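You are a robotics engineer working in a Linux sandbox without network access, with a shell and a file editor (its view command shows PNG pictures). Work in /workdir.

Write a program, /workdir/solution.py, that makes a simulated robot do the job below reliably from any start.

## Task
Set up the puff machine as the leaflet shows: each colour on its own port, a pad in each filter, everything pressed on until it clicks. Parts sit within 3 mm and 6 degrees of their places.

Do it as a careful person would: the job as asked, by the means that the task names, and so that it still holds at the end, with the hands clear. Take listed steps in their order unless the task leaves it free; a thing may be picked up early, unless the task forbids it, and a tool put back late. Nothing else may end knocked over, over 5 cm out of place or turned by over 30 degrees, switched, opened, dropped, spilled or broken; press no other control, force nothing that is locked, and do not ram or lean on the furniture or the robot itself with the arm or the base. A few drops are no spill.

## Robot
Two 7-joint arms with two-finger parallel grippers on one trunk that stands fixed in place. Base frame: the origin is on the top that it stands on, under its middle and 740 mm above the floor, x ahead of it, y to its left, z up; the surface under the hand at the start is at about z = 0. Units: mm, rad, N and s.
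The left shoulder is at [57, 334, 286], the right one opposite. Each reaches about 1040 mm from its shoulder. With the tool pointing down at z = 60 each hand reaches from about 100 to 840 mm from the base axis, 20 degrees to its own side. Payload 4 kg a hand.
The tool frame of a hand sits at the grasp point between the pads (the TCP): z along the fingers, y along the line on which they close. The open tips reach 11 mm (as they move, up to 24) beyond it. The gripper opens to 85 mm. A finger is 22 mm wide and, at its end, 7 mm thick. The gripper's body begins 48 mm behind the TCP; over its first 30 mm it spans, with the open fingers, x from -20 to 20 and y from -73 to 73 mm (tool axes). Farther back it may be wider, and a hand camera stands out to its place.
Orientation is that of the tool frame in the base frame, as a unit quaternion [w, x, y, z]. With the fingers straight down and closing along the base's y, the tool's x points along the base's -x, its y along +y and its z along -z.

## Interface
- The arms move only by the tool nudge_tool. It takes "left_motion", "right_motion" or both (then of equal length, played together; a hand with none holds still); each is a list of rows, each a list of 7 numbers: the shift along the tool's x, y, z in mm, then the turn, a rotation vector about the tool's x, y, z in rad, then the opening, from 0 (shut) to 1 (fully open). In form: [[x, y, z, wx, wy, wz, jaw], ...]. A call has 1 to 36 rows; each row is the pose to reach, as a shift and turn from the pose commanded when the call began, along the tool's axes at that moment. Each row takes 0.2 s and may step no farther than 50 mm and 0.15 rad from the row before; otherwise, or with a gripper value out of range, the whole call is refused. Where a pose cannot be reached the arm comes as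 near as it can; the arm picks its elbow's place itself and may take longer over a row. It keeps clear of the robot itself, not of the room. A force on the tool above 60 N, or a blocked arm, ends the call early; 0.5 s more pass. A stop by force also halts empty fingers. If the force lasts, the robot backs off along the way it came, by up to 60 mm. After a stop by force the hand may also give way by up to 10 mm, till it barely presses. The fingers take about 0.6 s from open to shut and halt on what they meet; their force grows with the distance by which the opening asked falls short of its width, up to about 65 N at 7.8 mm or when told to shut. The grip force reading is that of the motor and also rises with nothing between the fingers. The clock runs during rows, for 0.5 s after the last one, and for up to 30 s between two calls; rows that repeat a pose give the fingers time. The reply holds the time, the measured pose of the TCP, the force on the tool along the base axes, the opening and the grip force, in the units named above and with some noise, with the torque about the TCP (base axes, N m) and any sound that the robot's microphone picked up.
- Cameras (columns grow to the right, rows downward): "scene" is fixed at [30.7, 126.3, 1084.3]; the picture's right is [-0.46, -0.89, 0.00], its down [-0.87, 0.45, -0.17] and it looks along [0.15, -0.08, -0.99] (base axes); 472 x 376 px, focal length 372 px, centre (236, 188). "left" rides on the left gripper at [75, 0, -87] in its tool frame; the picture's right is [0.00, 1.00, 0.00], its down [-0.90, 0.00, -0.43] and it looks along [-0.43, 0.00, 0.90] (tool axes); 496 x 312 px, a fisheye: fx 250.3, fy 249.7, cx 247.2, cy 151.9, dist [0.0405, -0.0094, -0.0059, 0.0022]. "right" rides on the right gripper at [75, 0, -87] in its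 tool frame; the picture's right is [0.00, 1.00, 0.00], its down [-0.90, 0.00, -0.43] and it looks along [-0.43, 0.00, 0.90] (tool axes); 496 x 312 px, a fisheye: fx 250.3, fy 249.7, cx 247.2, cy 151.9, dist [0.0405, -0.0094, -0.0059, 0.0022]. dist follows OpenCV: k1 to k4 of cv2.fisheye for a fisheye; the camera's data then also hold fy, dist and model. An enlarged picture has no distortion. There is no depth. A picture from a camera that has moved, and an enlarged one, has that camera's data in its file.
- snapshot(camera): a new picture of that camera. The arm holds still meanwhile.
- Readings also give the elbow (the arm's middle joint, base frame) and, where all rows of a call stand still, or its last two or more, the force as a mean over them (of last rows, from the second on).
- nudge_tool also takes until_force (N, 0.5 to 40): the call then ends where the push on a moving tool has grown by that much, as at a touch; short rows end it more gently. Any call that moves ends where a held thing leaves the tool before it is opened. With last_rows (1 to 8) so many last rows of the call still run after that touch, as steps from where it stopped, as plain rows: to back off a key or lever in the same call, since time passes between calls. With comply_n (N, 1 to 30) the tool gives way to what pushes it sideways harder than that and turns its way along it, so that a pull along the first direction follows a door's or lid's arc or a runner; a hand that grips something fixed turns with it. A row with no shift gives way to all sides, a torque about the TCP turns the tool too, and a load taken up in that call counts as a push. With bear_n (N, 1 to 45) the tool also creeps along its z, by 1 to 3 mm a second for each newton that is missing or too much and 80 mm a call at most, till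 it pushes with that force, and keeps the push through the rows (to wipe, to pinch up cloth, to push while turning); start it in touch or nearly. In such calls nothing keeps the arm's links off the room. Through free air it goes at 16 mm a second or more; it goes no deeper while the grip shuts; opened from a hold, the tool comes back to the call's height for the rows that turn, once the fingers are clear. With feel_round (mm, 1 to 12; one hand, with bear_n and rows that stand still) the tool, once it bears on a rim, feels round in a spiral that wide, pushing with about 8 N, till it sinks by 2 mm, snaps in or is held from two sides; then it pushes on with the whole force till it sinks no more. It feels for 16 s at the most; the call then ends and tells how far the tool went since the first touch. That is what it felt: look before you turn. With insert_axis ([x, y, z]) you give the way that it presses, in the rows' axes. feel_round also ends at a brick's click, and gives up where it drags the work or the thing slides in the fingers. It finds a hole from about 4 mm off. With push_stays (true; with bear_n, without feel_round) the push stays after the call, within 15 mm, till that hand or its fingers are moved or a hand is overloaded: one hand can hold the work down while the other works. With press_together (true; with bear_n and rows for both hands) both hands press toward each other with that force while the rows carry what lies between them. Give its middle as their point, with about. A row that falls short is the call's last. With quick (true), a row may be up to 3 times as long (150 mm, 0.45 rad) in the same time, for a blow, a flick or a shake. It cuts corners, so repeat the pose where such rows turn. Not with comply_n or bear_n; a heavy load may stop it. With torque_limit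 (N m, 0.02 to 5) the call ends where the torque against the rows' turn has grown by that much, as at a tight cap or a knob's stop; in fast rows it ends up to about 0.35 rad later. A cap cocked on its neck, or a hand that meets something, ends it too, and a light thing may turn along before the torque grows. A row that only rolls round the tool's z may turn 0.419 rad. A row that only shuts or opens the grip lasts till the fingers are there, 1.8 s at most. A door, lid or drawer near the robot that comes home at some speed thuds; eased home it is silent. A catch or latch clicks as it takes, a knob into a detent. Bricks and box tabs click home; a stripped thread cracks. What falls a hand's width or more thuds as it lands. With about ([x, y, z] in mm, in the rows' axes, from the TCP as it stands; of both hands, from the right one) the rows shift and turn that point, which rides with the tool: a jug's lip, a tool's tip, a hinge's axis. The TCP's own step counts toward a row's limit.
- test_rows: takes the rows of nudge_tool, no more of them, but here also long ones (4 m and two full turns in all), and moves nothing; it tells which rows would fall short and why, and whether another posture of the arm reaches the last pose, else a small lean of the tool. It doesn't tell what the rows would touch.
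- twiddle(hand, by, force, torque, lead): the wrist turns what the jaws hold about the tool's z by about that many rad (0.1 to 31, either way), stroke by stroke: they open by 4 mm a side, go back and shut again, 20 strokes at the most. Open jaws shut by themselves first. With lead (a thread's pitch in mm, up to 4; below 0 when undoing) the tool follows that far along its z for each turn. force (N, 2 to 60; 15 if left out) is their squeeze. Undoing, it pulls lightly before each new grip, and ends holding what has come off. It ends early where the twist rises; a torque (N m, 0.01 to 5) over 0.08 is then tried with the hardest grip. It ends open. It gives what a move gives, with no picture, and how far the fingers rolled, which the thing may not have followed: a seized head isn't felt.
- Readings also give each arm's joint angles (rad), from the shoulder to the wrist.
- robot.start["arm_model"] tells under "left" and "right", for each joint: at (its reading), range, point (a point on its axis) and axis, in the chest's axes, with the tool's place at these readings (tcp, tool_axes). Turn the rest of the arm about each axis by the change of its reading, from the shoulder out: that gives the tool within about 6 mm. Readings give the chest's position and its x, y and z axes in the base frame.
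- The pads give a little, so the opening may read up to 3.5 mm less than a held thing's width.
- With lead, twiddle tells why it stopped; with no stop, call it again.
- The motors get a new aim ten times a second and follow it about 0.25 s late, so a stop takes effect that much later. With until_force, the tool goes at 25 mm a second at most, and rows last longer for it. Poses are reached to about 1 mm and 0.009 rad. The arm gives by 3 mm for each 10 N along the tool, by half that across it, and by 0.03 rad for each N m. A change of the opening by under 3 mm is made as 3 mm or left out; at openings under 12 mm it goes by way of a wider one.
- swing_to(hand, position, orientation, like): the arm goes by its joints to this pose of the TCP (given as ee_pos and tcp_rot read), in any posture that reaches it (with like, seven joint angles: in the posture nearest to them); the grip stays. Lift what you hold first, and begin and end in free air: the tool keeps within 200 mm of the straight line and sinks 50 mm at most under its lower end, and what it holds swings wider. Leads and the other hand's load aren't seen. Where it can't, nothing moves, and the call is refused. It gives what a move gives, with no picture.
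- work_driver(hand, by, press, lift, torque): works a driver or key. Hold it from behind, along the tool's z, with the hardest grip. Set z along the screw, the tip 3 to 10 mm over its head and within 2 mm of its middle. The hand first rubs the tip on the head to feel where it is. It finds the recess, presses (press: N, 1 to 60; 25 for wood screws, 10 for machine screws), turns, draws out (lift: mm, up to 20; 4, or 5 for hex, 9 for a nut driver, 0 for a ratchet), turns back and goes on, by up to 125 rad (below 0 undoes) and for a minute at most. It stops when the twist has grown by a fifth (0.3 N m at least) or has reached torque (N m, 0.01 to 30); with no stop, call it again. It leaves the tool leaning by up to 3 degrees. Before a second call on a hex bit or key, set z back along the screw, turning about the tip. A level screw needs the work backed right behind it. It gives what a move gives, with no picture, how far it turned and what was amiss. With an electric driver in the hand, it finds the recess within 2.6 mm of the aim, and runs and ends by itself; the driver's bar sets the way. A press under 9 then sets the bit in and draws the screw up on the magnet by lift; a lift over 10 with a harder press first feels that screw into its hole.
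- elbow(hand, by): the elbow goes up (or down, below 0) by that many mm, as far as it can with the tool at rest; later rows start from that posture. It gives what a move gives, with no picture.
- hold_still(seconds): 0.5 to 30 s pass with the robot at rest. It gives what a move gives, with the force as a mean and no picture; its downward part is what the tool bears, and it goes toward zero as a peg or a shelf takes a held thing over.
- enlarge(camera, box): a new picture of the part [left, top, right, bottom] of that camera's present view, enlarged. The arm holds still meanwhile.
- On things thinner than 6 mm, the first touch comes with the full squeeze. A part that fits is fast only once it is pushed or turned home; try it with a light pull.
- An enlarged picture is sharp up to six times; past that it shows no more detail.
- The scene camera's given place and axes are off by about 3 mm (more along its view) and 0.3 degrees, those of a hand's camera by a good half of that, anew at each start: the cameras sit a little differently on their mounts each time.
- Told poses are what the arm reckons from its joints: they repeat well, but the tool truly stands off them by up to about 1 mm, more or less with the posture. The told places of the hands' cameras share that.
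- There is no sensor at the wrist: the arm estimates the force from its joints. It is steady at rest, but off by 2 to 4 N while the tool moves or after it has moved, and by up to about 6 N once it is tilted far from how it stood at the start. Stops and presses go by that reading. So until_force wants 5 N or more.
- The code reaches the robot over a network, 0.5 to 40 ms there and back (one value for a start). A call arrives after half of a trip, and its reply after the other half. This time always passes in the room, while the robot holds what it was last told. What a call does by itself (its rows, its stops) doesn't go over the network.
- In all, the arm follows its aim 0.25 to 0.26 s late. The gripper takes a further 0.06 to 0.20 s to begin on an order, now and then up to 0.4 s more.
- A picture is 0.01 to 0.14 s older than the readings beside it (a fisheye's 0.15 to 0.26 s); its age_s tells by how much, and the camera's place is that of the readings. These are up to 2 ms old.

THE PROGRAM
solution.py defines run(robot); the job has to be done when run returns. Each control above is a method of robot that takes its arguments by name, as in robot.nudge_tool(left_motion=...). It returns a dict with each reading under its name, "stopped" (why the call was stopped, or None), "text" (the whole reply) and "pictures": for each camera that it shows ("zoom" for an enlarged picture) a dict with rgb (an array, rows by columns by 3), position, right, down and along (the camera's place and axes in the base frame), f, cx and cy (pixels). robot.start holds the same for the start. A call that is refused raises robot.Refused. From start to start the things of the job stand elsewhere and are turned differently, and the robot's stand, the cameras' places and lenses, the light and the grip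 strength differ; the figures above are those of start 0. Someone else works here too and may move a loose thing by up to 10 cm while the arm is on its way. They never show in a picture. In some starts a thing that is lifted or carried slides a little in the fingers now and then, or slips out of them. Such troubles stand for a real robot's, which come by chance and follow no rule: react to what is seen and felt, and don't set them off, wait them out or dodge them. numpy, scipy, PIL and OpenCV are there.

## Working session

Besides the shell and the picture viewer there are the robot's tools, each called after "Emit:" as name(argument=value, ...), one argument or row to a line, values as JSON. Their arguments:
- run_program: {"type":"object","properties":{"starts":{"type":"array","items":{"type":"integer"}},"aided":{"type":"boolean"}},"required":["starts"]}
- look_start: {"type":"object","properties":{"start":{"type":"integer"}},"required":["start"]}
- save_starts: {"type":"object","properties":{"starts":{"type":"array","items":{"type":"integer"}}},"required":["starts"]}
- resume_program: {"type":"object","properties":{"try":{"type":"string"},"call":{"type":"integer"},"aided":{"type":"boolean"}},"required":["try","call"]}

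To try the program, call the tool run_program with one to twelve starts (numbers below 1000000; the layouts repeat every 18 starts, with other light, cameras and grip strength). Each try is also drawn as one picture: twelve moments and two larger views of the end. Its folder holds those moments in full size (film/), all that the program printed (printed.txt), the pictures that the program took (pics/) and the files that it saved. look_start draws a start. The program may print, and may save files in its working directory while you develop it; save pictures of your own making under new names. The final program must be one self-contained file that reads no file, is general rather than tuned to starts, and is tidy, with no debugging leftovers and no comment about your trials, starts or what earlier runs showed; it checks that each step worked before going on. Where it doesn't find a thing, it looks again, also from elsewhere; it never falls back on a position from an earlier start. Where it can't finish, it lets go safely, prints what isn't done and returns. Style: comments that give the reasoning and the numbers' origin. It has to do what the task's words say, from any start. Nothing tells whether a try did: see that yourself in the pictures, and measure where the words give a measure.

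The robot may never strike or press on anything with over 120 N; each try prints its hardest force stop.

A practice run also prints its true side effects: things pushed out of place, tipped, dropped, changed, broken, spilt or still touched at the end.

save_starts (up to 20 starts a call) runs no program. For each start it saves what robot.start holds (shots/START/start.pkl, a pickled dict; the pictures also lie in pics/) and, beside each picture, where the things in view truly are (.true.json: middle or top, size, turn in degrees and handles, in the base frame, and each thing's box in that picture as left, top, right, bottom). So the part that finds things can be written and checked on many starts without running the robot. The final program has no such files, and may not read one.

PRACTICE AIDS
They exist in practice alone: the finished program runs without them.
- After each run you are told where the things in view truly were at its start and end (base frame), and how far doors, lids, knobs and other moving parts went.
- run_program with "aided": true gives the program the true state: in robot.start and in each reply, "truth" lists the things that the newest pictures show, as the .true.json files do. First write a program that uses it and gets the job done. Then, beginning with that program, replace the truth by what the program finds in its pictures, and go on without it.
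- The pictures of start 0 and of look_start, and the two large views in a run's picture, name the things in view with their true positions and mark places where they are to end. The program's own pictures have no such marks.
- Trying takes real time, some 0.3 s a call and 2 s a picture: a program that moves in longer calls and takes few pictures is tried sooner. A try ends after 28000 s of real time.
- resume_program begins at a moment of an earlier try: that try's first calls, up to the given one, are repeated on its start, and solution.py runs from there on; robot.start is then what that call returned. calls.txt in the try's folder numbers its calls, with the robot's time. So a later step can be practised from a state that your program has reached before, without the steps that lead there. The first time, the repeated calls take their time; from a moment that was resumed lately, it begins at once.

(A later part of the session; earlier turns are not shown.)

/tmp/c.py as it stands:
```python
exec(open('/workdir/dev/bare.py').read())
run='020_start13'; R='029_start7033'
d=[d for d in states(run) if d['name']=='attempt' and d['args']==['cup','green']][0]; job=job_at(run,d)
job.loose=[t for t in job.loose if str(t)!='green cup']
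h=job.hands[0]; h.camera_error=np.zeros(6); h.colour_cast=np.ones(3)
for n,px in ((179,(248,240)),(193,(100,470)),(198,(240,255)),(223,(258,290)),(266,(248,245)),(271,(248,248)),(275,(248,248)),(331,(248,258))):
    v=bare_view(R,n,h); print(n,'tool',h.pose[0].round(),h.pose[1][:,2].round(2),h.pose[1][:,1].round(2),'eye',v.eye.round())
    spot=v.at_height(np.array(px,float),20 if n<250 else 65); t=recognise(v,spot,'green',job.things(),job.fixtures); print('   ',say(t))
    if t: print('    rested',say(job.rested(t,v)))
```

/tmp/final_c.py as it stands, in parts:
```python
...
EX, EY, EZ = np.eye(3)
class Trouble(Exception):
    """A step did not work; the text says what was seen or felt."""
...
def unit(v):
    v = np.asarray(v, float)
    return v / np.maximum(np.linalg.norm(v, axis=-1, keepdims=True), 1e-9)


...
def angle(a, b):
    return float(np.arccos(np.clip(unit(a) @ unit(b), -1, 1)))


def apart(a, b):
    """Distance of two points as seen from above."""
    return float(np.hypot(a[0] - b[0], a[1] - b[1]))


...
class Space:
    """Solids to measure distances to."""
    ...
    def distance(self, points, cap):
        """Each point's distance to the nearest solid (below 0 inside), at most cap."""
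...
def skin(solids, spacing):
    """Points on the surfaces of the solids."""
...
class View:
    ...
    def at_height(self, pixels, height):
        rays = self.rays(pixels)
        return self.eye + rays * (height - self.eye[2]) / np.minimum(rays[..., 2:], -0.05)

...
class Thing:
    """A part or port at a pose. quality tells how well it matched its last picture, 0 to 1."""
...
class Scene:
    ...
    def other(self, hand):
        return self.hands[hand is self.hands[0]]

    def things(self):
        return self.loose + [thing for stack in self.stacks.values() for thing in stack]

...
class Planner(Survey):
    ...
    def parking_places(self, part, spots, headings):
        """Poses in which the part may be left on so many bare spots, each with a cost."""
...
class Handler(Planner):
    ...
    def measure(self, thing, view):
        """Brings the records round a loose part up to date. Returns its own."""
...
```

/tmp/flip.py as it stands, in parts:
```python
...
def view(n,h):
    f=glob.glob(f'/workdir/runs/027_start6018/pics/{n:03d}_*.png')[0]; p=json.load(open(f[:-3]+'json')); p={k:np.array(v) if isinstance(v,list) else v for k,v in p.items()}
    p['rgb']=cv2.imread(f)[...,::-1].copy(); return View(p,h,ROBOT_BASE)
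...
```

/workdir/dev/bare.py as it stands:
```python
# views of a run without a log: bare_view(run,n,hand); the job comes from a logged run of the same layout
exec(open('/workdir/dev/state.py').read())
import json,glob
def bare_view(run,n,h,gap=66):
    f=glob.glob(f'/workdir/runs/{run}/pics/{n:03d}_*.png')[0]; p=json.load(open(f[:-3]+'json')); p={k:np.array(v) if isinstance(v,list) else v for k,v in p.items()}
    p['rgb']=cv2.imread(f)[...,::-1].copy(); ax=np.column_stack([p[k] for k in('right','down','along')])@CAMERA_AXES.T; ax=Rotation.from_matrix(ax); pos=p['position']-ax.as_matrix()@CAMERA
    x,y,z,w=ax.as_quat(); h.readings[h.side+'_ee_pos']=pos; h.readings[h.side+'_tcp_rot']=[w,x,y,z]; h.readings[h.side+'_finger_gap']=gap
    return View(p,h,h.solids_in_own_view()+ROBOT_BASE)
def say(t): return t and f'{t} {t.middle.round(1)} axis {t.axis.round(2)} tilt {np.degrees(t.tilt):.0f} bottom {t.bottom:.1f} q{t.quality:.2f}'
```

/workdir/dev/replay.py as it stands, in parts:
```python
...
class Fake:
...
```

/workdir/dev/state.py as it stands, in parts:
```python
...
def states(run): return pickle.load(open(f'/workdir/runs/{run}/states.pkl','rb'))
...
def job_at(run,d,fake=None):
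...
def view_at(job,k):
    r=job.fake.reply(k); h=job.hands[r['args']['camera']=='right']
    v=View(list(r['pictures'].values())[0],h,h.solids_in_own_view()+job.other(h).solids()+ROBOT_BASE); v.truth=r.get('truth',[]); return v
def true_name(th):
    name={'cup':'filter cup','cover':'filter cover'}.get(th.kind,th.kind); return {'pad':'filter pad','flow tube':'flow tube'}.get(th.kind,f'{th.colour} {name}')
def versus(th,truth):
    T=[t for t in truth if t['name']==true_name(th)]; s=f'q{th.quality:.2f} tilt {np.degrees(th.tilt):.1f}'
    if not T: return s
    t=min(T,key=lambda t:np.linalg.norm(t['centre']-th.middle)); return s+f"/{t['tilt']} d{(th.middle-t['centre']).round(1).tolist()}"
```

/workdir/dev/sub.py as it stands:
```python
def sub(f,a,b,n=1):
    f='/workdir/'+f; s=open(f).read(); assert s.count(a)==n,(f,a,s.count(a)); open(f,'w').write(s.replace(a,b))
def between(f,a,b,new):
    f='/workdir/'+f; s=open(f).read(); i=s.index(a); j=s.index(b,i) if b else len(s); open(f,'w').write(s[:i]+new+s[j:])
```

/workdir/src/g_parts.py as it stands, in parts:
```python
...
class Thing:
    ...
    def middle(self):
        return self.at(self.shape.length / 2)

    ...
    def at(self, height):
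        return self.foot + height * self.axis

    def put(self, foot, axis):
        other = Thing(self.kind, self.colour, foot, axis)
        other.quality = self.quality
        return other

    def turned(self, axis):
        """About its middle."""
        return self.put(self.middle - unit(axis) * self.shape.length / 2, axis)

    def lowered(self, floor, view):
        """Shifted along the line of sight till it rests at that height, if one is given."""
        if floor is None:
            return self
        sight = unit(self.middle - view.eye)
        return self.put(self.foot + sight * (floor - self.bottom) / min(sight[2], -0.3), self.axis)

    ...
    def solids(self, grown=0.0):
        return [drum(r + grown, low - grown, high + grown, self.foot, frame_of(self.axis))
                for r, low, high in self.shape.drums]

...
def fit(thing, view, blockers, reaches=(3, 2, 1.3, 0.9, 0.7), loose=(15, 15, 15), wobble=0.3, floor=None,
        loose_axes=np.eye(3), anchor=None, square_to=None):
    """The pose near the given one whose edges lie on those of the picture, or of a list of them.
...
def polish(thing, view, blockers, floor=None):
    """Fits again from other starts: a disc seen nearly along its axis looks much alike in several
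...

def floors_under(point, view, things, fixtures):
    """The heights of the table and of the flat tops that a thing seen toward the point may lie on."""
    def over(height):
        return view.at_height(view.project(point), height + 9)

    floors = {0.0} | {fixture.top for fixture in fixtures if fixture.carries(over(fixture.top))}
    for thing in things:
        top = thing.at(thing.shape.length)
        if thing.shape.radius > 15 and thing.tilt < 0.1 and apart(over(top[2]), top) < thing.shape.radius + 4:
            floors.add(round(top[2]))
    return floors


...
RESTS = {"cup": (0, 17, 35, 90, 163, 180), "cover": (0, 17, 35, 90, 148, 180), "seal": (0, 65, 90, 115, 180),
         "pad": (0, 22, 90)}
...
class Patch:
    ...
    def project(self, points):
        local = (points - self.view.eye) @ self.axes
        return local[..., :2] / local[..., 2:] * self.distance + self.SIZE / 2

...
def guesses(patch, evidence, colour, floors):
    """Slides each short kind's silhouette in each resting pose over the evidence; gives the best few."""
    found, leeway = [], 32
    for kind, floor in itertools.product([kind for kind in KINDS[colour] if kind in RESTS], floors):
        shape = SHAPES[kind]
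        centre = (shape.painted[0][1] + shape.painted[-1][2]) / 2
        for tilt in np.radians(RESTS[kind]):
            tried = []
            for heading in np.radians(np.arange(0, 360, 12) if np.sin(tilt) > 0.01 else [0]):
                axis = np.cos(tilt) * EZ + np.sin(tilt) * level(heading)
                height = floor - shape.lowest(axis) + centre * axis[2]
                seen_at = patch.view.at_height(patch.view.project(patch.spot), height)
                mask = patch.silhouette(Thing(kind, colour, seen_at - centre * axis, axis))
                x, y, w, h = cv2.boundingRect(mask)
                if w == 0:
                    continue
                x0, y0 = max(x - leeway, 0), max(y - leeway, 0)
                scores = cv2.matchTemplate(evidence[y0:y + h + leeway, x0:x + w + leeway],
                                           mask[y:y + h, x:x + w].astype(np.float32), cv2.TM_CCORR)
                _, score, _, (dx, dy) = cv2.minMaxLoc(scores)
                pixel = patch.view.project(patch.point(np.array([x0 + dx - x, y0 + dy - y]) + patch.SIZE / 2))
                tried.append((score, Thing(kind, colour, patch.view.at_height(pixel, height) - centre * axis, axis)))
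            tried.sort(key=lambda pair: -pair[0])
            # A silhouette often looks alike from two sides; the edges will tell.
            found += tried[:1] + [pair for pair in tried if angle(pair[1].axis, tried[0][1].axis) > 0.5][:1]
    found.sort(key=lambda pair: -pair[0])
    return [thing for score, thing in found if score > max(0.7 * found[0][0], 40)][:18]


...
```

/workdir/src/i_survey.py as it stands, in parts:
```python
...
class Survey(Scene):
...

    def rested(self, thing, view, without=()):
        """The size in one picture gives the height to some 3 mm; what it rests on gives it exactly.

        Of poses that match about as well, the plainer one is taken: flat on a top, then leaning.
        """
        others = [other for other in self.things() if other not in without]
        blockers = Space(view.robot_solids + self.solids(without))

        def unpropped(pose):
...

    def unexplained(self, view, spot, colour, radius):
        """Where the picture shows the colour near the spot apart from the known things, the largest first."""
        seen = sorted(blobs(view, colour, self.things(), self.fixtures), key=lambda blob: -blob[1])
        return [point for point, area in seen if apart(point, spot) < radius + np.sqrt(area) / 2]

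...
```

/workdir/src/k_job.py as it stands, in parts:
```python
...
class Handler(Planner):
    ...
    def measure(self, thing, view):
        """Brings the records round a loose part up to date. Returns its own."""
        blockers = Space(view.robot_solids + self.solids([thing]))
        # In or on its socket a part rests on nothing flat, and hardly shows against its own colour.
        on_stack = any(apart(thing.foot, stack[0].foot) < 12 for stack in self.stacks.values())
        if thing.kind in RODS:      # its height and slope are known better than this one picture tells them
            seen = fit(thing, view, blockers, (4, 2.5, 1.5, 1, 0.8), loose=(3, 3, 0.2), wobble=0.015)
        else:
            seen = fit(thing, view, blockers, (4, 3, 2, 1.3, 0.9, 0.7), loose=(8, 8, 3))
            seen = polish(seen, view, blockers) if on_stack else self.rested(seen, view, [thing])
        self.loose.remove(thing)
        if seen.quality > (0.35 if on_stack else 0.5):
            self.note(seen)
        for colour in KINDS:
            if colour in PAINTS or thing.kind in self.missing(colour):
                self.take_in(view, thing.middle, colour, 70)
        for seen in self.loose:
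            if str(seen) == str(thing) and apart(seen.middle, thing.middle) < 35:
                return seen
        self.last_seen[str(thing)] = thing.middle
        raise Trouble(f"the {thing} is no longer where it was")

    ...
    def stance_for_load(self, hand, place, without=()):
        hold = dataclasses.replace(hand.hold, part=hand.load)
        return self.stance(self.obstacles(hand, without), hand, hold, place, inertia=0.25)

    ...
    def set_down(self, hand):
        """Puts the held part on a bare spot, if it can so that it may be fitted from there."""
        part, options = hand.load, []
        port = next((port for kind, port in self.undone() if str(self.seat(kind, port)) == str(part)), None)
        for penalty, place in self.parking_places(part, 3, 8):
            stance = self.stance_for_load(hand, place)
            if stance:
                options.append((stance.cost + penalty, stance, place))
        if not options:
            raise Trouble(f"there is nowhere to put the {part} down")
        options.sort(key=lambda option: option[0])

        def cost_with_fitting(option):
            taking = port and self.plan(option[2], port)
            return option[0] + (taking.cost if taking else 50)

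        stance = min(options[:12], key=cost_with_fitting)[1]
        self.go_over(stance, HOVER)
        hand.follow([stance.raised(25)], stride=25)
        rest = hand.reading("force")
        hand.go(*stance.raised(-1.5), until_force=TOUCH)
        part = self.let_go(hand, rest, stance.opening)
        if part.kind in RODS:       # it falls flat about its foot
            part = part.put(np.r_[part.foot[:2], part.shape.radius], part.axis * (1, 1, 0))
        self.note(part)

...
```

View /tmp/a.png

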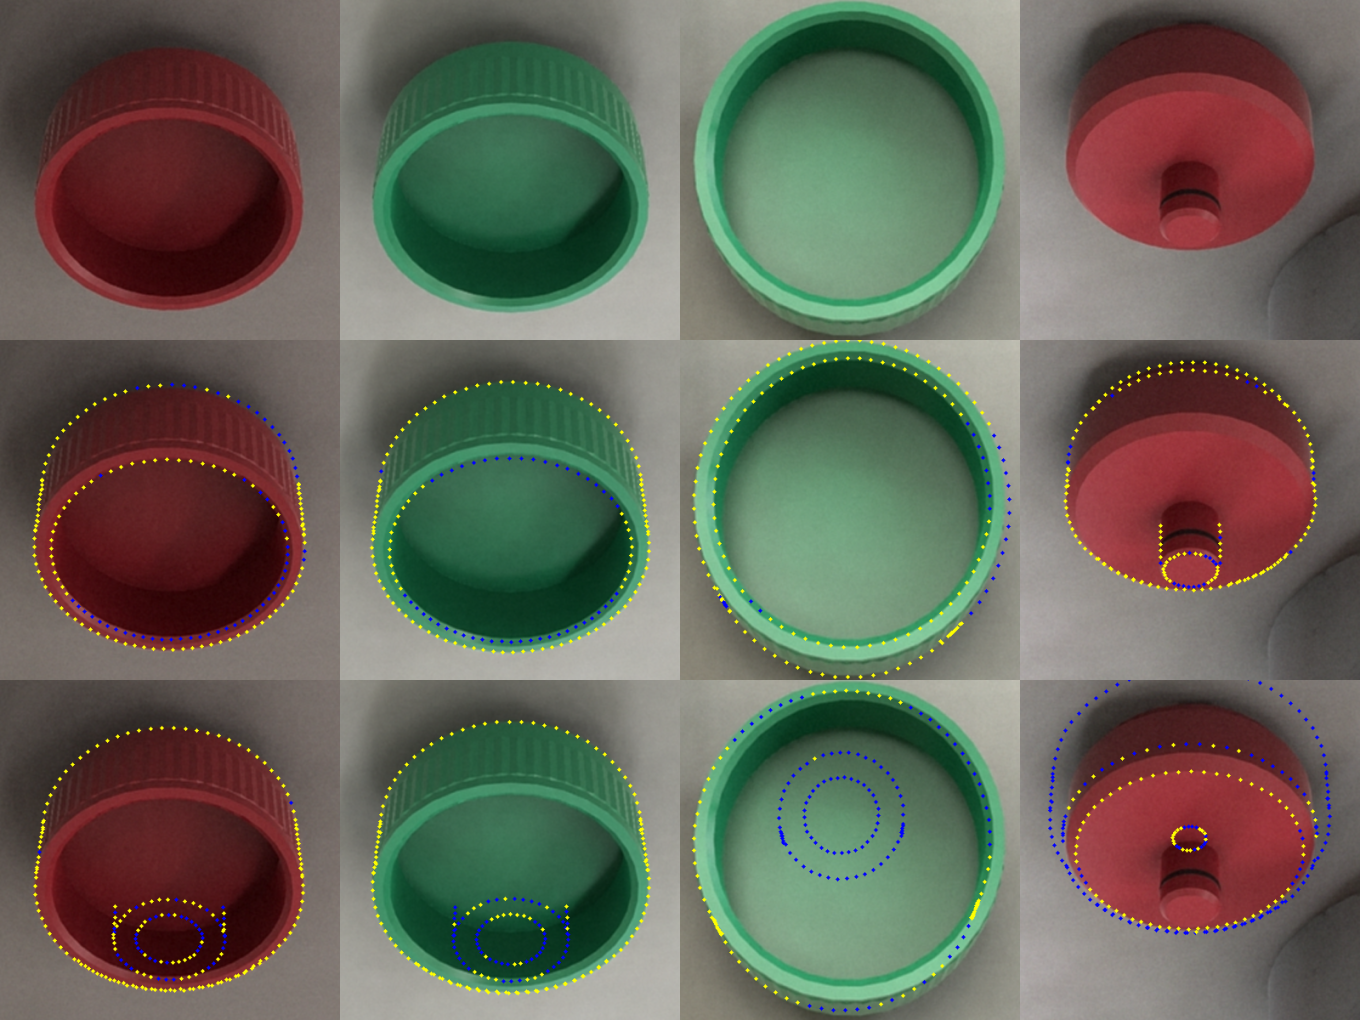

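```bash
cd /workdir; cp -r src /tmp/src_c; cat > /tmp/e.py <<'E'
exec(open('/workdir/dev/sub.py').read())
sub('src/g_parts.py','''    def lowered(self, floor, view):''','''    def upended(self):
        """The other way up, with its widest stretch where that was."""
        _, low, high = max(self.shape.drums)
        return self.put(self.at(low + high), -self.axis)

    def lowered(self, floor, view):''')
sub('src/g_parts.py','''def floors_under(point''','''def ways_up(thing, view, blockers):
    """The pose and, where it has nearly the same silhouette, the upended one, each with a bonus on
    its quality: that much is chance, and shall not overturn what is known."""
    if thing.kind not in ("cup", "cover", "seal"):
        return [(0.0, thing)]
    return [(0.03, thing), (0.0, fit(thing.upended(), view, blockers, loose=(8, 8, 3)))]


def polish_either_way(thing, view, blockers):
    options = [(bonus, polish(start, view, blockers)) for bonus, start in ways_up(thing, view, blockers)]
    return max(options, key=lambda pair: pair[0] + pair[1].quality)[1]


def floors_under(point''')
sub('src/g_parts.py','''    return [thing for score, thing in found if score > max(0.7 * found[0][0], 40)][:18]
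''','''    found = [thing for score, thing in found if score > max(0.7 * found[0][0], 40)]
    # Among or on other things little speaks against a large part, so each kind keeps its best four.
    return [thing for k, thing in enumerate(found) if k < 18 or sum(each.kind == thing.kind for each in found[:k]) < 4]
''')
between('src/i_survey.py','    def rested(self','    def unexplained(','''    def resting_poses(self, thing, view, without):
        """Ways in which a part may rest about where it is seen, each with a bonus on its quality.

        Of poses that match about as well, the plainer one is to win: flat on a top, then leaning.
        """
        others = [other for other in self.things() if other not in without]
        blockers = Space(view.robot_solids + self.solids(without))

        def unpropped(pose):
            return blockers.distance(skin(pose.solids(), 5), 5).min() > 3

        if thing.bottom > 4:
            afloat = polish(thing, view, blockers)
            yield -0.1 * unpropped(afloat), afloat
        for floor in floors_under(thing.middle, view, others, self.fixtures):
            if thing.bottom - floor > 15 or (floor - thing.bottom > 15 and floor > 0):
                continue
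            leaning = polish(fit(thing.lowered(floor, view), view, blockers, floor=floor), view, blockers, floor)
            stable = min(abs(np.degrees(leaning.tilt) - tilt) for tilt in RESTS[thing.kind]) < 6
            yield 0.04 if stable or not unpropped(leaning) else -0.06, leaning
            if abs(leaning.axis[2]) > 0.9:
                flat = leaning.turned(EZ * leaning.axis[2]).lowered(floor, view)
                yield 0.12, fit(flat, view, blockers, wobble=1e-4, floor=floor)
            if abs(leaning.axis[2]) < 0.25:
                foot, top = view.at_height(view.project(leaning.ends), floor + thing.shape.radius)
                lying = thing.put((foot + top - thing.shape.length * unit(top - foot)) / 2, top - foot)
                yield 0.12, fit(lying, view, blockers, floor=floor, square_to=EZ)

    def rested(self, thing, view, without=()):
        """The size in one picture gives the height to some 3 mm; what it rests on gives it exactly."""
        options = [(bonus + plain, pose)
                   for bonus, start in ways_up(thing, view, Space(view.robot_solids + self.solids(without)))
                   for plain, pose in self.resting_poses(start, view, without)]
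        # No part lies inside a pad; what seems to, lies on it.
        pads = [other for other in self.things() if other.kind == "pad" and other not in without]
        best = max(options, key=lambda pair: pair[0] + pair[1].quality - 0.3 * any(
            apart(pad.middle, pair[1].middle) < 20 and pair[1].bottom < pad.middle[2] + 3 for pad in pads))[1]
        return best.turned(-best.axis) if best.kind == "pad" and best.axis[2] < 0 else best     # its faces are alike

''')
sub('src/k_job.py','seen = polish(seen, view, blockers) if on_stack','seen = polish_either_way(seen, view, blockers) if on_stack')
sub('src/k_job.py','''        seen = polish(seen, view, blockers)
        # Tighter''','''        seen = polish_either_way(seen, view, blockers)
        # Tighter''')
sub('src/k_job.py','''        for penalty, place in self.parking_places(part, 3, 8):
            stance = self.stance_for_load(hand, place)
            if stance:
                options.append((stance.cost + penalty, stance, place))
        if not options:
            raise Trouble(f"there is nowhere to put the {part} down")
''','''        # If it sits deep in the fingers, they would reach the table first; it is let go just over that.
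        for spots, drop in ((3, 0), (3, 3), (8, 6)):
            for penalty, place in self.parking_places(part, spots, 8):
                stance = self.stance_for_load(hand, place.put(place.foot + drop * EZ, place.axis))
                if stance:
                    options.append((stance.cost + penalty, stance, place))
            if options:
                break
        else:
            raise Trouble(f"there is nowhere to put the {part} down")
''')
E
python /tmp/e.py; cat dev/build.py dev/lib.py | head -30; python dev/build.py; python /tmp/c2.py | tail -4; python /tmp/c.py
```

```text
import sys,glob
# build.py [extra dev files]: joins src/*.py (and the extras) into solution.py
parts=[open(f).read() for f in sorted(glob.glob('/workdir/src/*.py'))]+[open(f).read() for f in sys.argv[1:]]
open('/workdir/solution.py','w').write(''.join(parts))
import sys,json,glob,pickle,time
sys.path.insert(0,'/workdir/dev')
for f in sorted(glob.glob('/workdir/src/*.py')): exec(compile(open(f).read(),f,'exec'))
np.set_printoptions(precision=2,suppress=True,linewidth=170)
def tile(ims,cols):
    ims=[cv2.cvtColor(i,cv2.COLOR_GRAY2BGR) if i.ndim==2 else i for i in ims]
    H=max(i.shape[0] for i in ims); W=max(i.shape[1] for i in ims); rows=(len(ims)+cols-1)//cols
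    M=np.zeros((rows*H,cols*W,3),np.uint8)
    for k,i in enumerate(ims): M[k//cols*H:k//cols*H+i.shape[0],k%cols*W:k%cols*W+i.shape[1]]=i
    return M
def u8(a,s=1,o=0): return np.clip(a*s+o,0,255).astype(np.uint8)
def pano(run):
    out,truth=pickle.load(open(glob.glob(f'/workdir/runs/{run}/out.pkl')[0],'rb')); rd={}
    hands={s:Hand(None,rd,s) for s in ('left','right')}; views=[]
    for side,pic,st in out:
        rd.update(st); h=hands[side]; o=hands['left' if side=='right' else 'right']
        views.append(View(pic,h,h.solids_in_own_view()+o.solids()+ROBOT_BASE))
    return views,truth,hands
def loadpic(f):
    c=json.load(open(f+'.json')); c={k:(np.array(v) if isinstance(v,list) else v) for k,v in c.items()}
    c['rgb']=cv2.imread(f+'.png')[:,:,::-1].copy(); return c
def cast_of(views):
    px=np.vstack([v.picture['rgb'][(v.free>0)&(v.picture['rgb'].min(2)>40)][::7] for v in views]).astype(float); return np.median(px/px.mean(1,keepdims=True),0)
def wb(views):
    for h in {v.hand for v in views}:
        vs=[v for v in views if v.hand is h]; h.colour_cast=cast_of(vs)
red seal [344.  366.1  31.4] axis [ 0.81 -0.07  0.58] tilt 55 bottom 19.8 q0.82
342 [(array([347., 356.,  14.]), 562)] {0.0, 24.0}
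red seal [346.7 365.5  30.3] axis [ 0.8  -0.05  0.6 ] tilt 53 bottom 18.5 q0.88
red seal [346.7 365.5  30.3] axis [ 0.8  -0.05  0.6 ] tilt 53 bottom 18.5 q0.88
179 tool [ 406. -206.  118.] [-0.22 -0.12 -0.97] [-0.5   0.87  0.01] eye [ 362. -232.  221.]
    green cup [ 409.5 -204.2   15.5] axis [ 0.   -0.01  1.  ] tilt 0 bottom 0.9 q0.86
    rested green cup [ 409.7 -204.2   14.5] axis [-0.  0.  1.] tilt 0 bottom 0.0 q0.84
193 tool [ 406. -204.  117.] [-0.22  0.13 -0.97] [ 0.5   0.87 -0.  ] eye [ 362. -179.  220.]
    green cup [ 444.8 -269.4   15.5] axis [-0.05  0.04 -1.  ] tilt 176 bottom -0.4 q0.84
    rested green cup [ 445.1 -269.8   14.5] axis [-0.  0. -1.] tilt 180 bottom 0.0 q0.79
198 tool [ 450. -266.  114.] [ 0.08 -0.42 -0.9 ] [ 0.96  0.28 -0.04] eye [ 422. -165.  160.]
    green cup [ 444.  -268.4   11.9] axis [-0.01 -0.02  1.  ] tilt 1 bottom -2.7 q0.84
    rested green cup [ 443.4 -265.9   14.8] axis [ 0.01 -0.07  1.  ] tilt 4 bottom -0.0 q0.73
223 tool [489. 274. 122.] [-0.5   0.   -0.87] [-0. -1.  0.] eye [598. 274. 160.]
    green cup [479.3 271.4  25.9] axis [-1.    0.03  0.  ] tilt 90 bottom 1.0 q0.72
    rested green cup [478.5 271.4  25. ] axis [-1.    0.02 -0.  ] tilt 90 bottom 0.0 q0.70
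266 tool [ 311. -120.  142.] [-0. -0. -1.] [-0.  1. -0.] eye [ 236. -119.  229.]
    None
271 tool [ 289. -117.  177.] [ 0.  0. -1.] [0.27 0.96 0.  ] eye [217. -97. 264.]
    None
275 tool [ 309. -125.  158.] [ 0.03  0.   -1.  ] [0.04 1.   0.  ] eye [ 231. -122.  243.]
    None
331 tool [ 312. -120.  142.] [-0. -0. -1.] [-0.26  0.97 -0.  ] eye [ 240. -140.  229.]
    None
```

```bash
cd /workdir; cat > /tmp/c6.py <<'E'
exec(open('/workdir/dev/bare.py').read())
run='020_start13'; R='029_start7033'
d=[d for d in states(run) if d['name']=='attempt' and d['args']==['cup','green']][0]; job=job_at(run,d)
job.loose=[t for t in job.loose if str(t)!='green cup']
h=job.hands[0]; h.camera_error=np.zeros(6); h.colour_cast=np.ones(3)
for n,t in ((198,Thing('cup','green',[445.1,-269.8,29],-EZ)),(223,Thing('cup','green',[478.5-14.5,271.4,25],EX)),(223,Thing('cup','green',[478.5+14.5,271.4,25],-EX))):
    v=bare_view(R,n,h); job.loose.append(t); t0=time.time(); s=job.measure(t,v); print(n,say(t),'->',say(s),round(time.time()-t0,1)); job.loose.remove(s)
seat=job.seat('cup','green')
for n in (266,275,331):
    v=bare_view(R,n,h); b=Space(v.robot_solids+job.solids()); s=fit(seat,v,b,loose=(3,3,3),wobble=.1); print(n,say(polish(s,v,b)),'|',say(polish_either_way(s,v,b)))
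E
python /tmp/c6.py
cat > dev/remeasure.py <<'E'
# remeasure.py k n: every logged close look at a short part, measured again, against the truth
import os
exec(open('/workdir/dev/bare.py').read())
runs=[os.path.basename(d) for d in sorted(glob.glob('/workdir/runs/02[0-8]_*')) if os.path.exists(d+'/states.pkl')][int(sys.argv[1])::int(sys.argv[2])]
n=0
for run in runs:
    fake=Fake(run)
    for d in states(run):
        if d['name']!='measure' or d['args'][0][0] not in('cup','cover','seal'): continue
        job=job_at(run,d,fake); v=view_at(job,d['k']-1); th=min(job.loose,key=lambda t:np.linalg.norm(t.foot-d['args'][0][2]))
        T=[t for t in v.truth if t['name']==true_name(th)]
        try: s=job.measure(th,v)
        except Trouble as e: print(run,d['k'],e,T and np.round(T[0]['centre']-th.middle)); continue
        n+=1
        if angle(s.axis,th.axis)>1 or (T and (abs(np.degrees(s.tilt)-T[0]['tilt'])>12 or np.linalg.norm(s.middle-T[0]['centre'])>3.5)): print(run,d['k'],s,'turned',round(np.degrees(angle(s.axis,th.axis))),versus(s,v.truth),flush=True)
print(n,'looks')
E
(OMP_NUM_THREADS=1 python dev/remeasure.py 0 2 > /tmp/r0.txt 2>&1 & OMP_NUM_THREADS=1 python dev/remeasure.py 1 2 > /tmp/r1.txt 2>&1; wait); cat /tmp/r0.txt /tmp/r1.txt
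```

```text
198 green cup [ 445.1 -269.8   14.5] axis [-0. -0. -1.] tilt 180 bottom 0.0 q0.00 -> green cup [ 443.4 -265.9   14.8] axis [ 0.01 -0.07  1.  ] tilt 4 bottom -0.0 q0.73 3.0
223 green cup [478.5 271.4  25. ] axis [1. 0. 0.] tilt 90 bottom 0.1 q0.00 -> green cup [478.5 271.4  25. ] axis [-1.    0.03 -0.  ] tilt 90 bottom 0.0 q0.69 3.3
223 green cup [478.5 271.4  25. ] axis [-1. -0. -0.] tilt 90 bottom 0.1 q0.00 -> green cup [478.5 271.4  25. ] axis [-1.    0.03 -0.  ] tilt 90 bottom 0.0 q0.69 2.3
266 green cup [ 311.8 -124.    58.1] axis [-0.04 -0.    1.  ] tilt 2 bottom 43.4 q0.59 | green cup [ 311.6 -124.1   66.7] axis [-0.01  0.02 -1.  ] tilt 179 bottom 51.7 q0.87
275 green cup [ 311.5 -123.7   58.2] axis [-0.04 -0.    1.  ] tilt 2 bottom 43.5 q0.59 | green cup [ 311.3 -123.8   66.8] axis [-0.01  0.02 -1.  ] tilt 179 bottom 51.8 q0.87
331 green cup [ 313.9 -122.8   58.1] axis [-0.03 -0.01  1.  ] tilt 2 bottom 43.4 q0.60 | green cup [ 313.8 -123.    66.8] axis [-0.02  0.01 -1.  ] tilt 178 bottom 51.7 q0.88
020_start1 276 the green cover is no longer where it was [ -7. -80.   1.]
020_start6 132 the red cup is no longer where it was [ 16. -69.   0.]
022_start10 247 the red cover is no longer where it was [-43.  72.   1.]
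022_start12 138 the red cup is no longer where it was [-17.  66.   1.]
023_start9 171 the green cup is no longer where it was [27. 67.  1.]
025_start16 317 red seal turned 180 q0.73 tilt 0.0/0 d[-1.3, -1.6, -0.5]
025_start16 337 the red seal is no longer where it was [-1. 66.  2.]
025_start908 368 green seal turned 52 q0.66 tilt 72.2/90 d[0.7, -0.7, 1.0]
028_start6026 234 the red cover is no longer where it was [ 36. -10.   1.]
130 looks
021_start4 399 the green cover is no longer where it was [ 31. -32. -12.]
022_start14 166 the green cup is no longer where it was [ 40. -80.   0.]
028_start6018 236 the red cover is no longer where it was [ 10. -94.   1.]
127 looks
```

```bash
cd /workdir; python dev/build.py; python -c "import ast;ast.parse(open('solution.py').read())"; awk 'length>120' solution.py; cp solution.py /tmp/final_d.py
```

```text
(no output)
```

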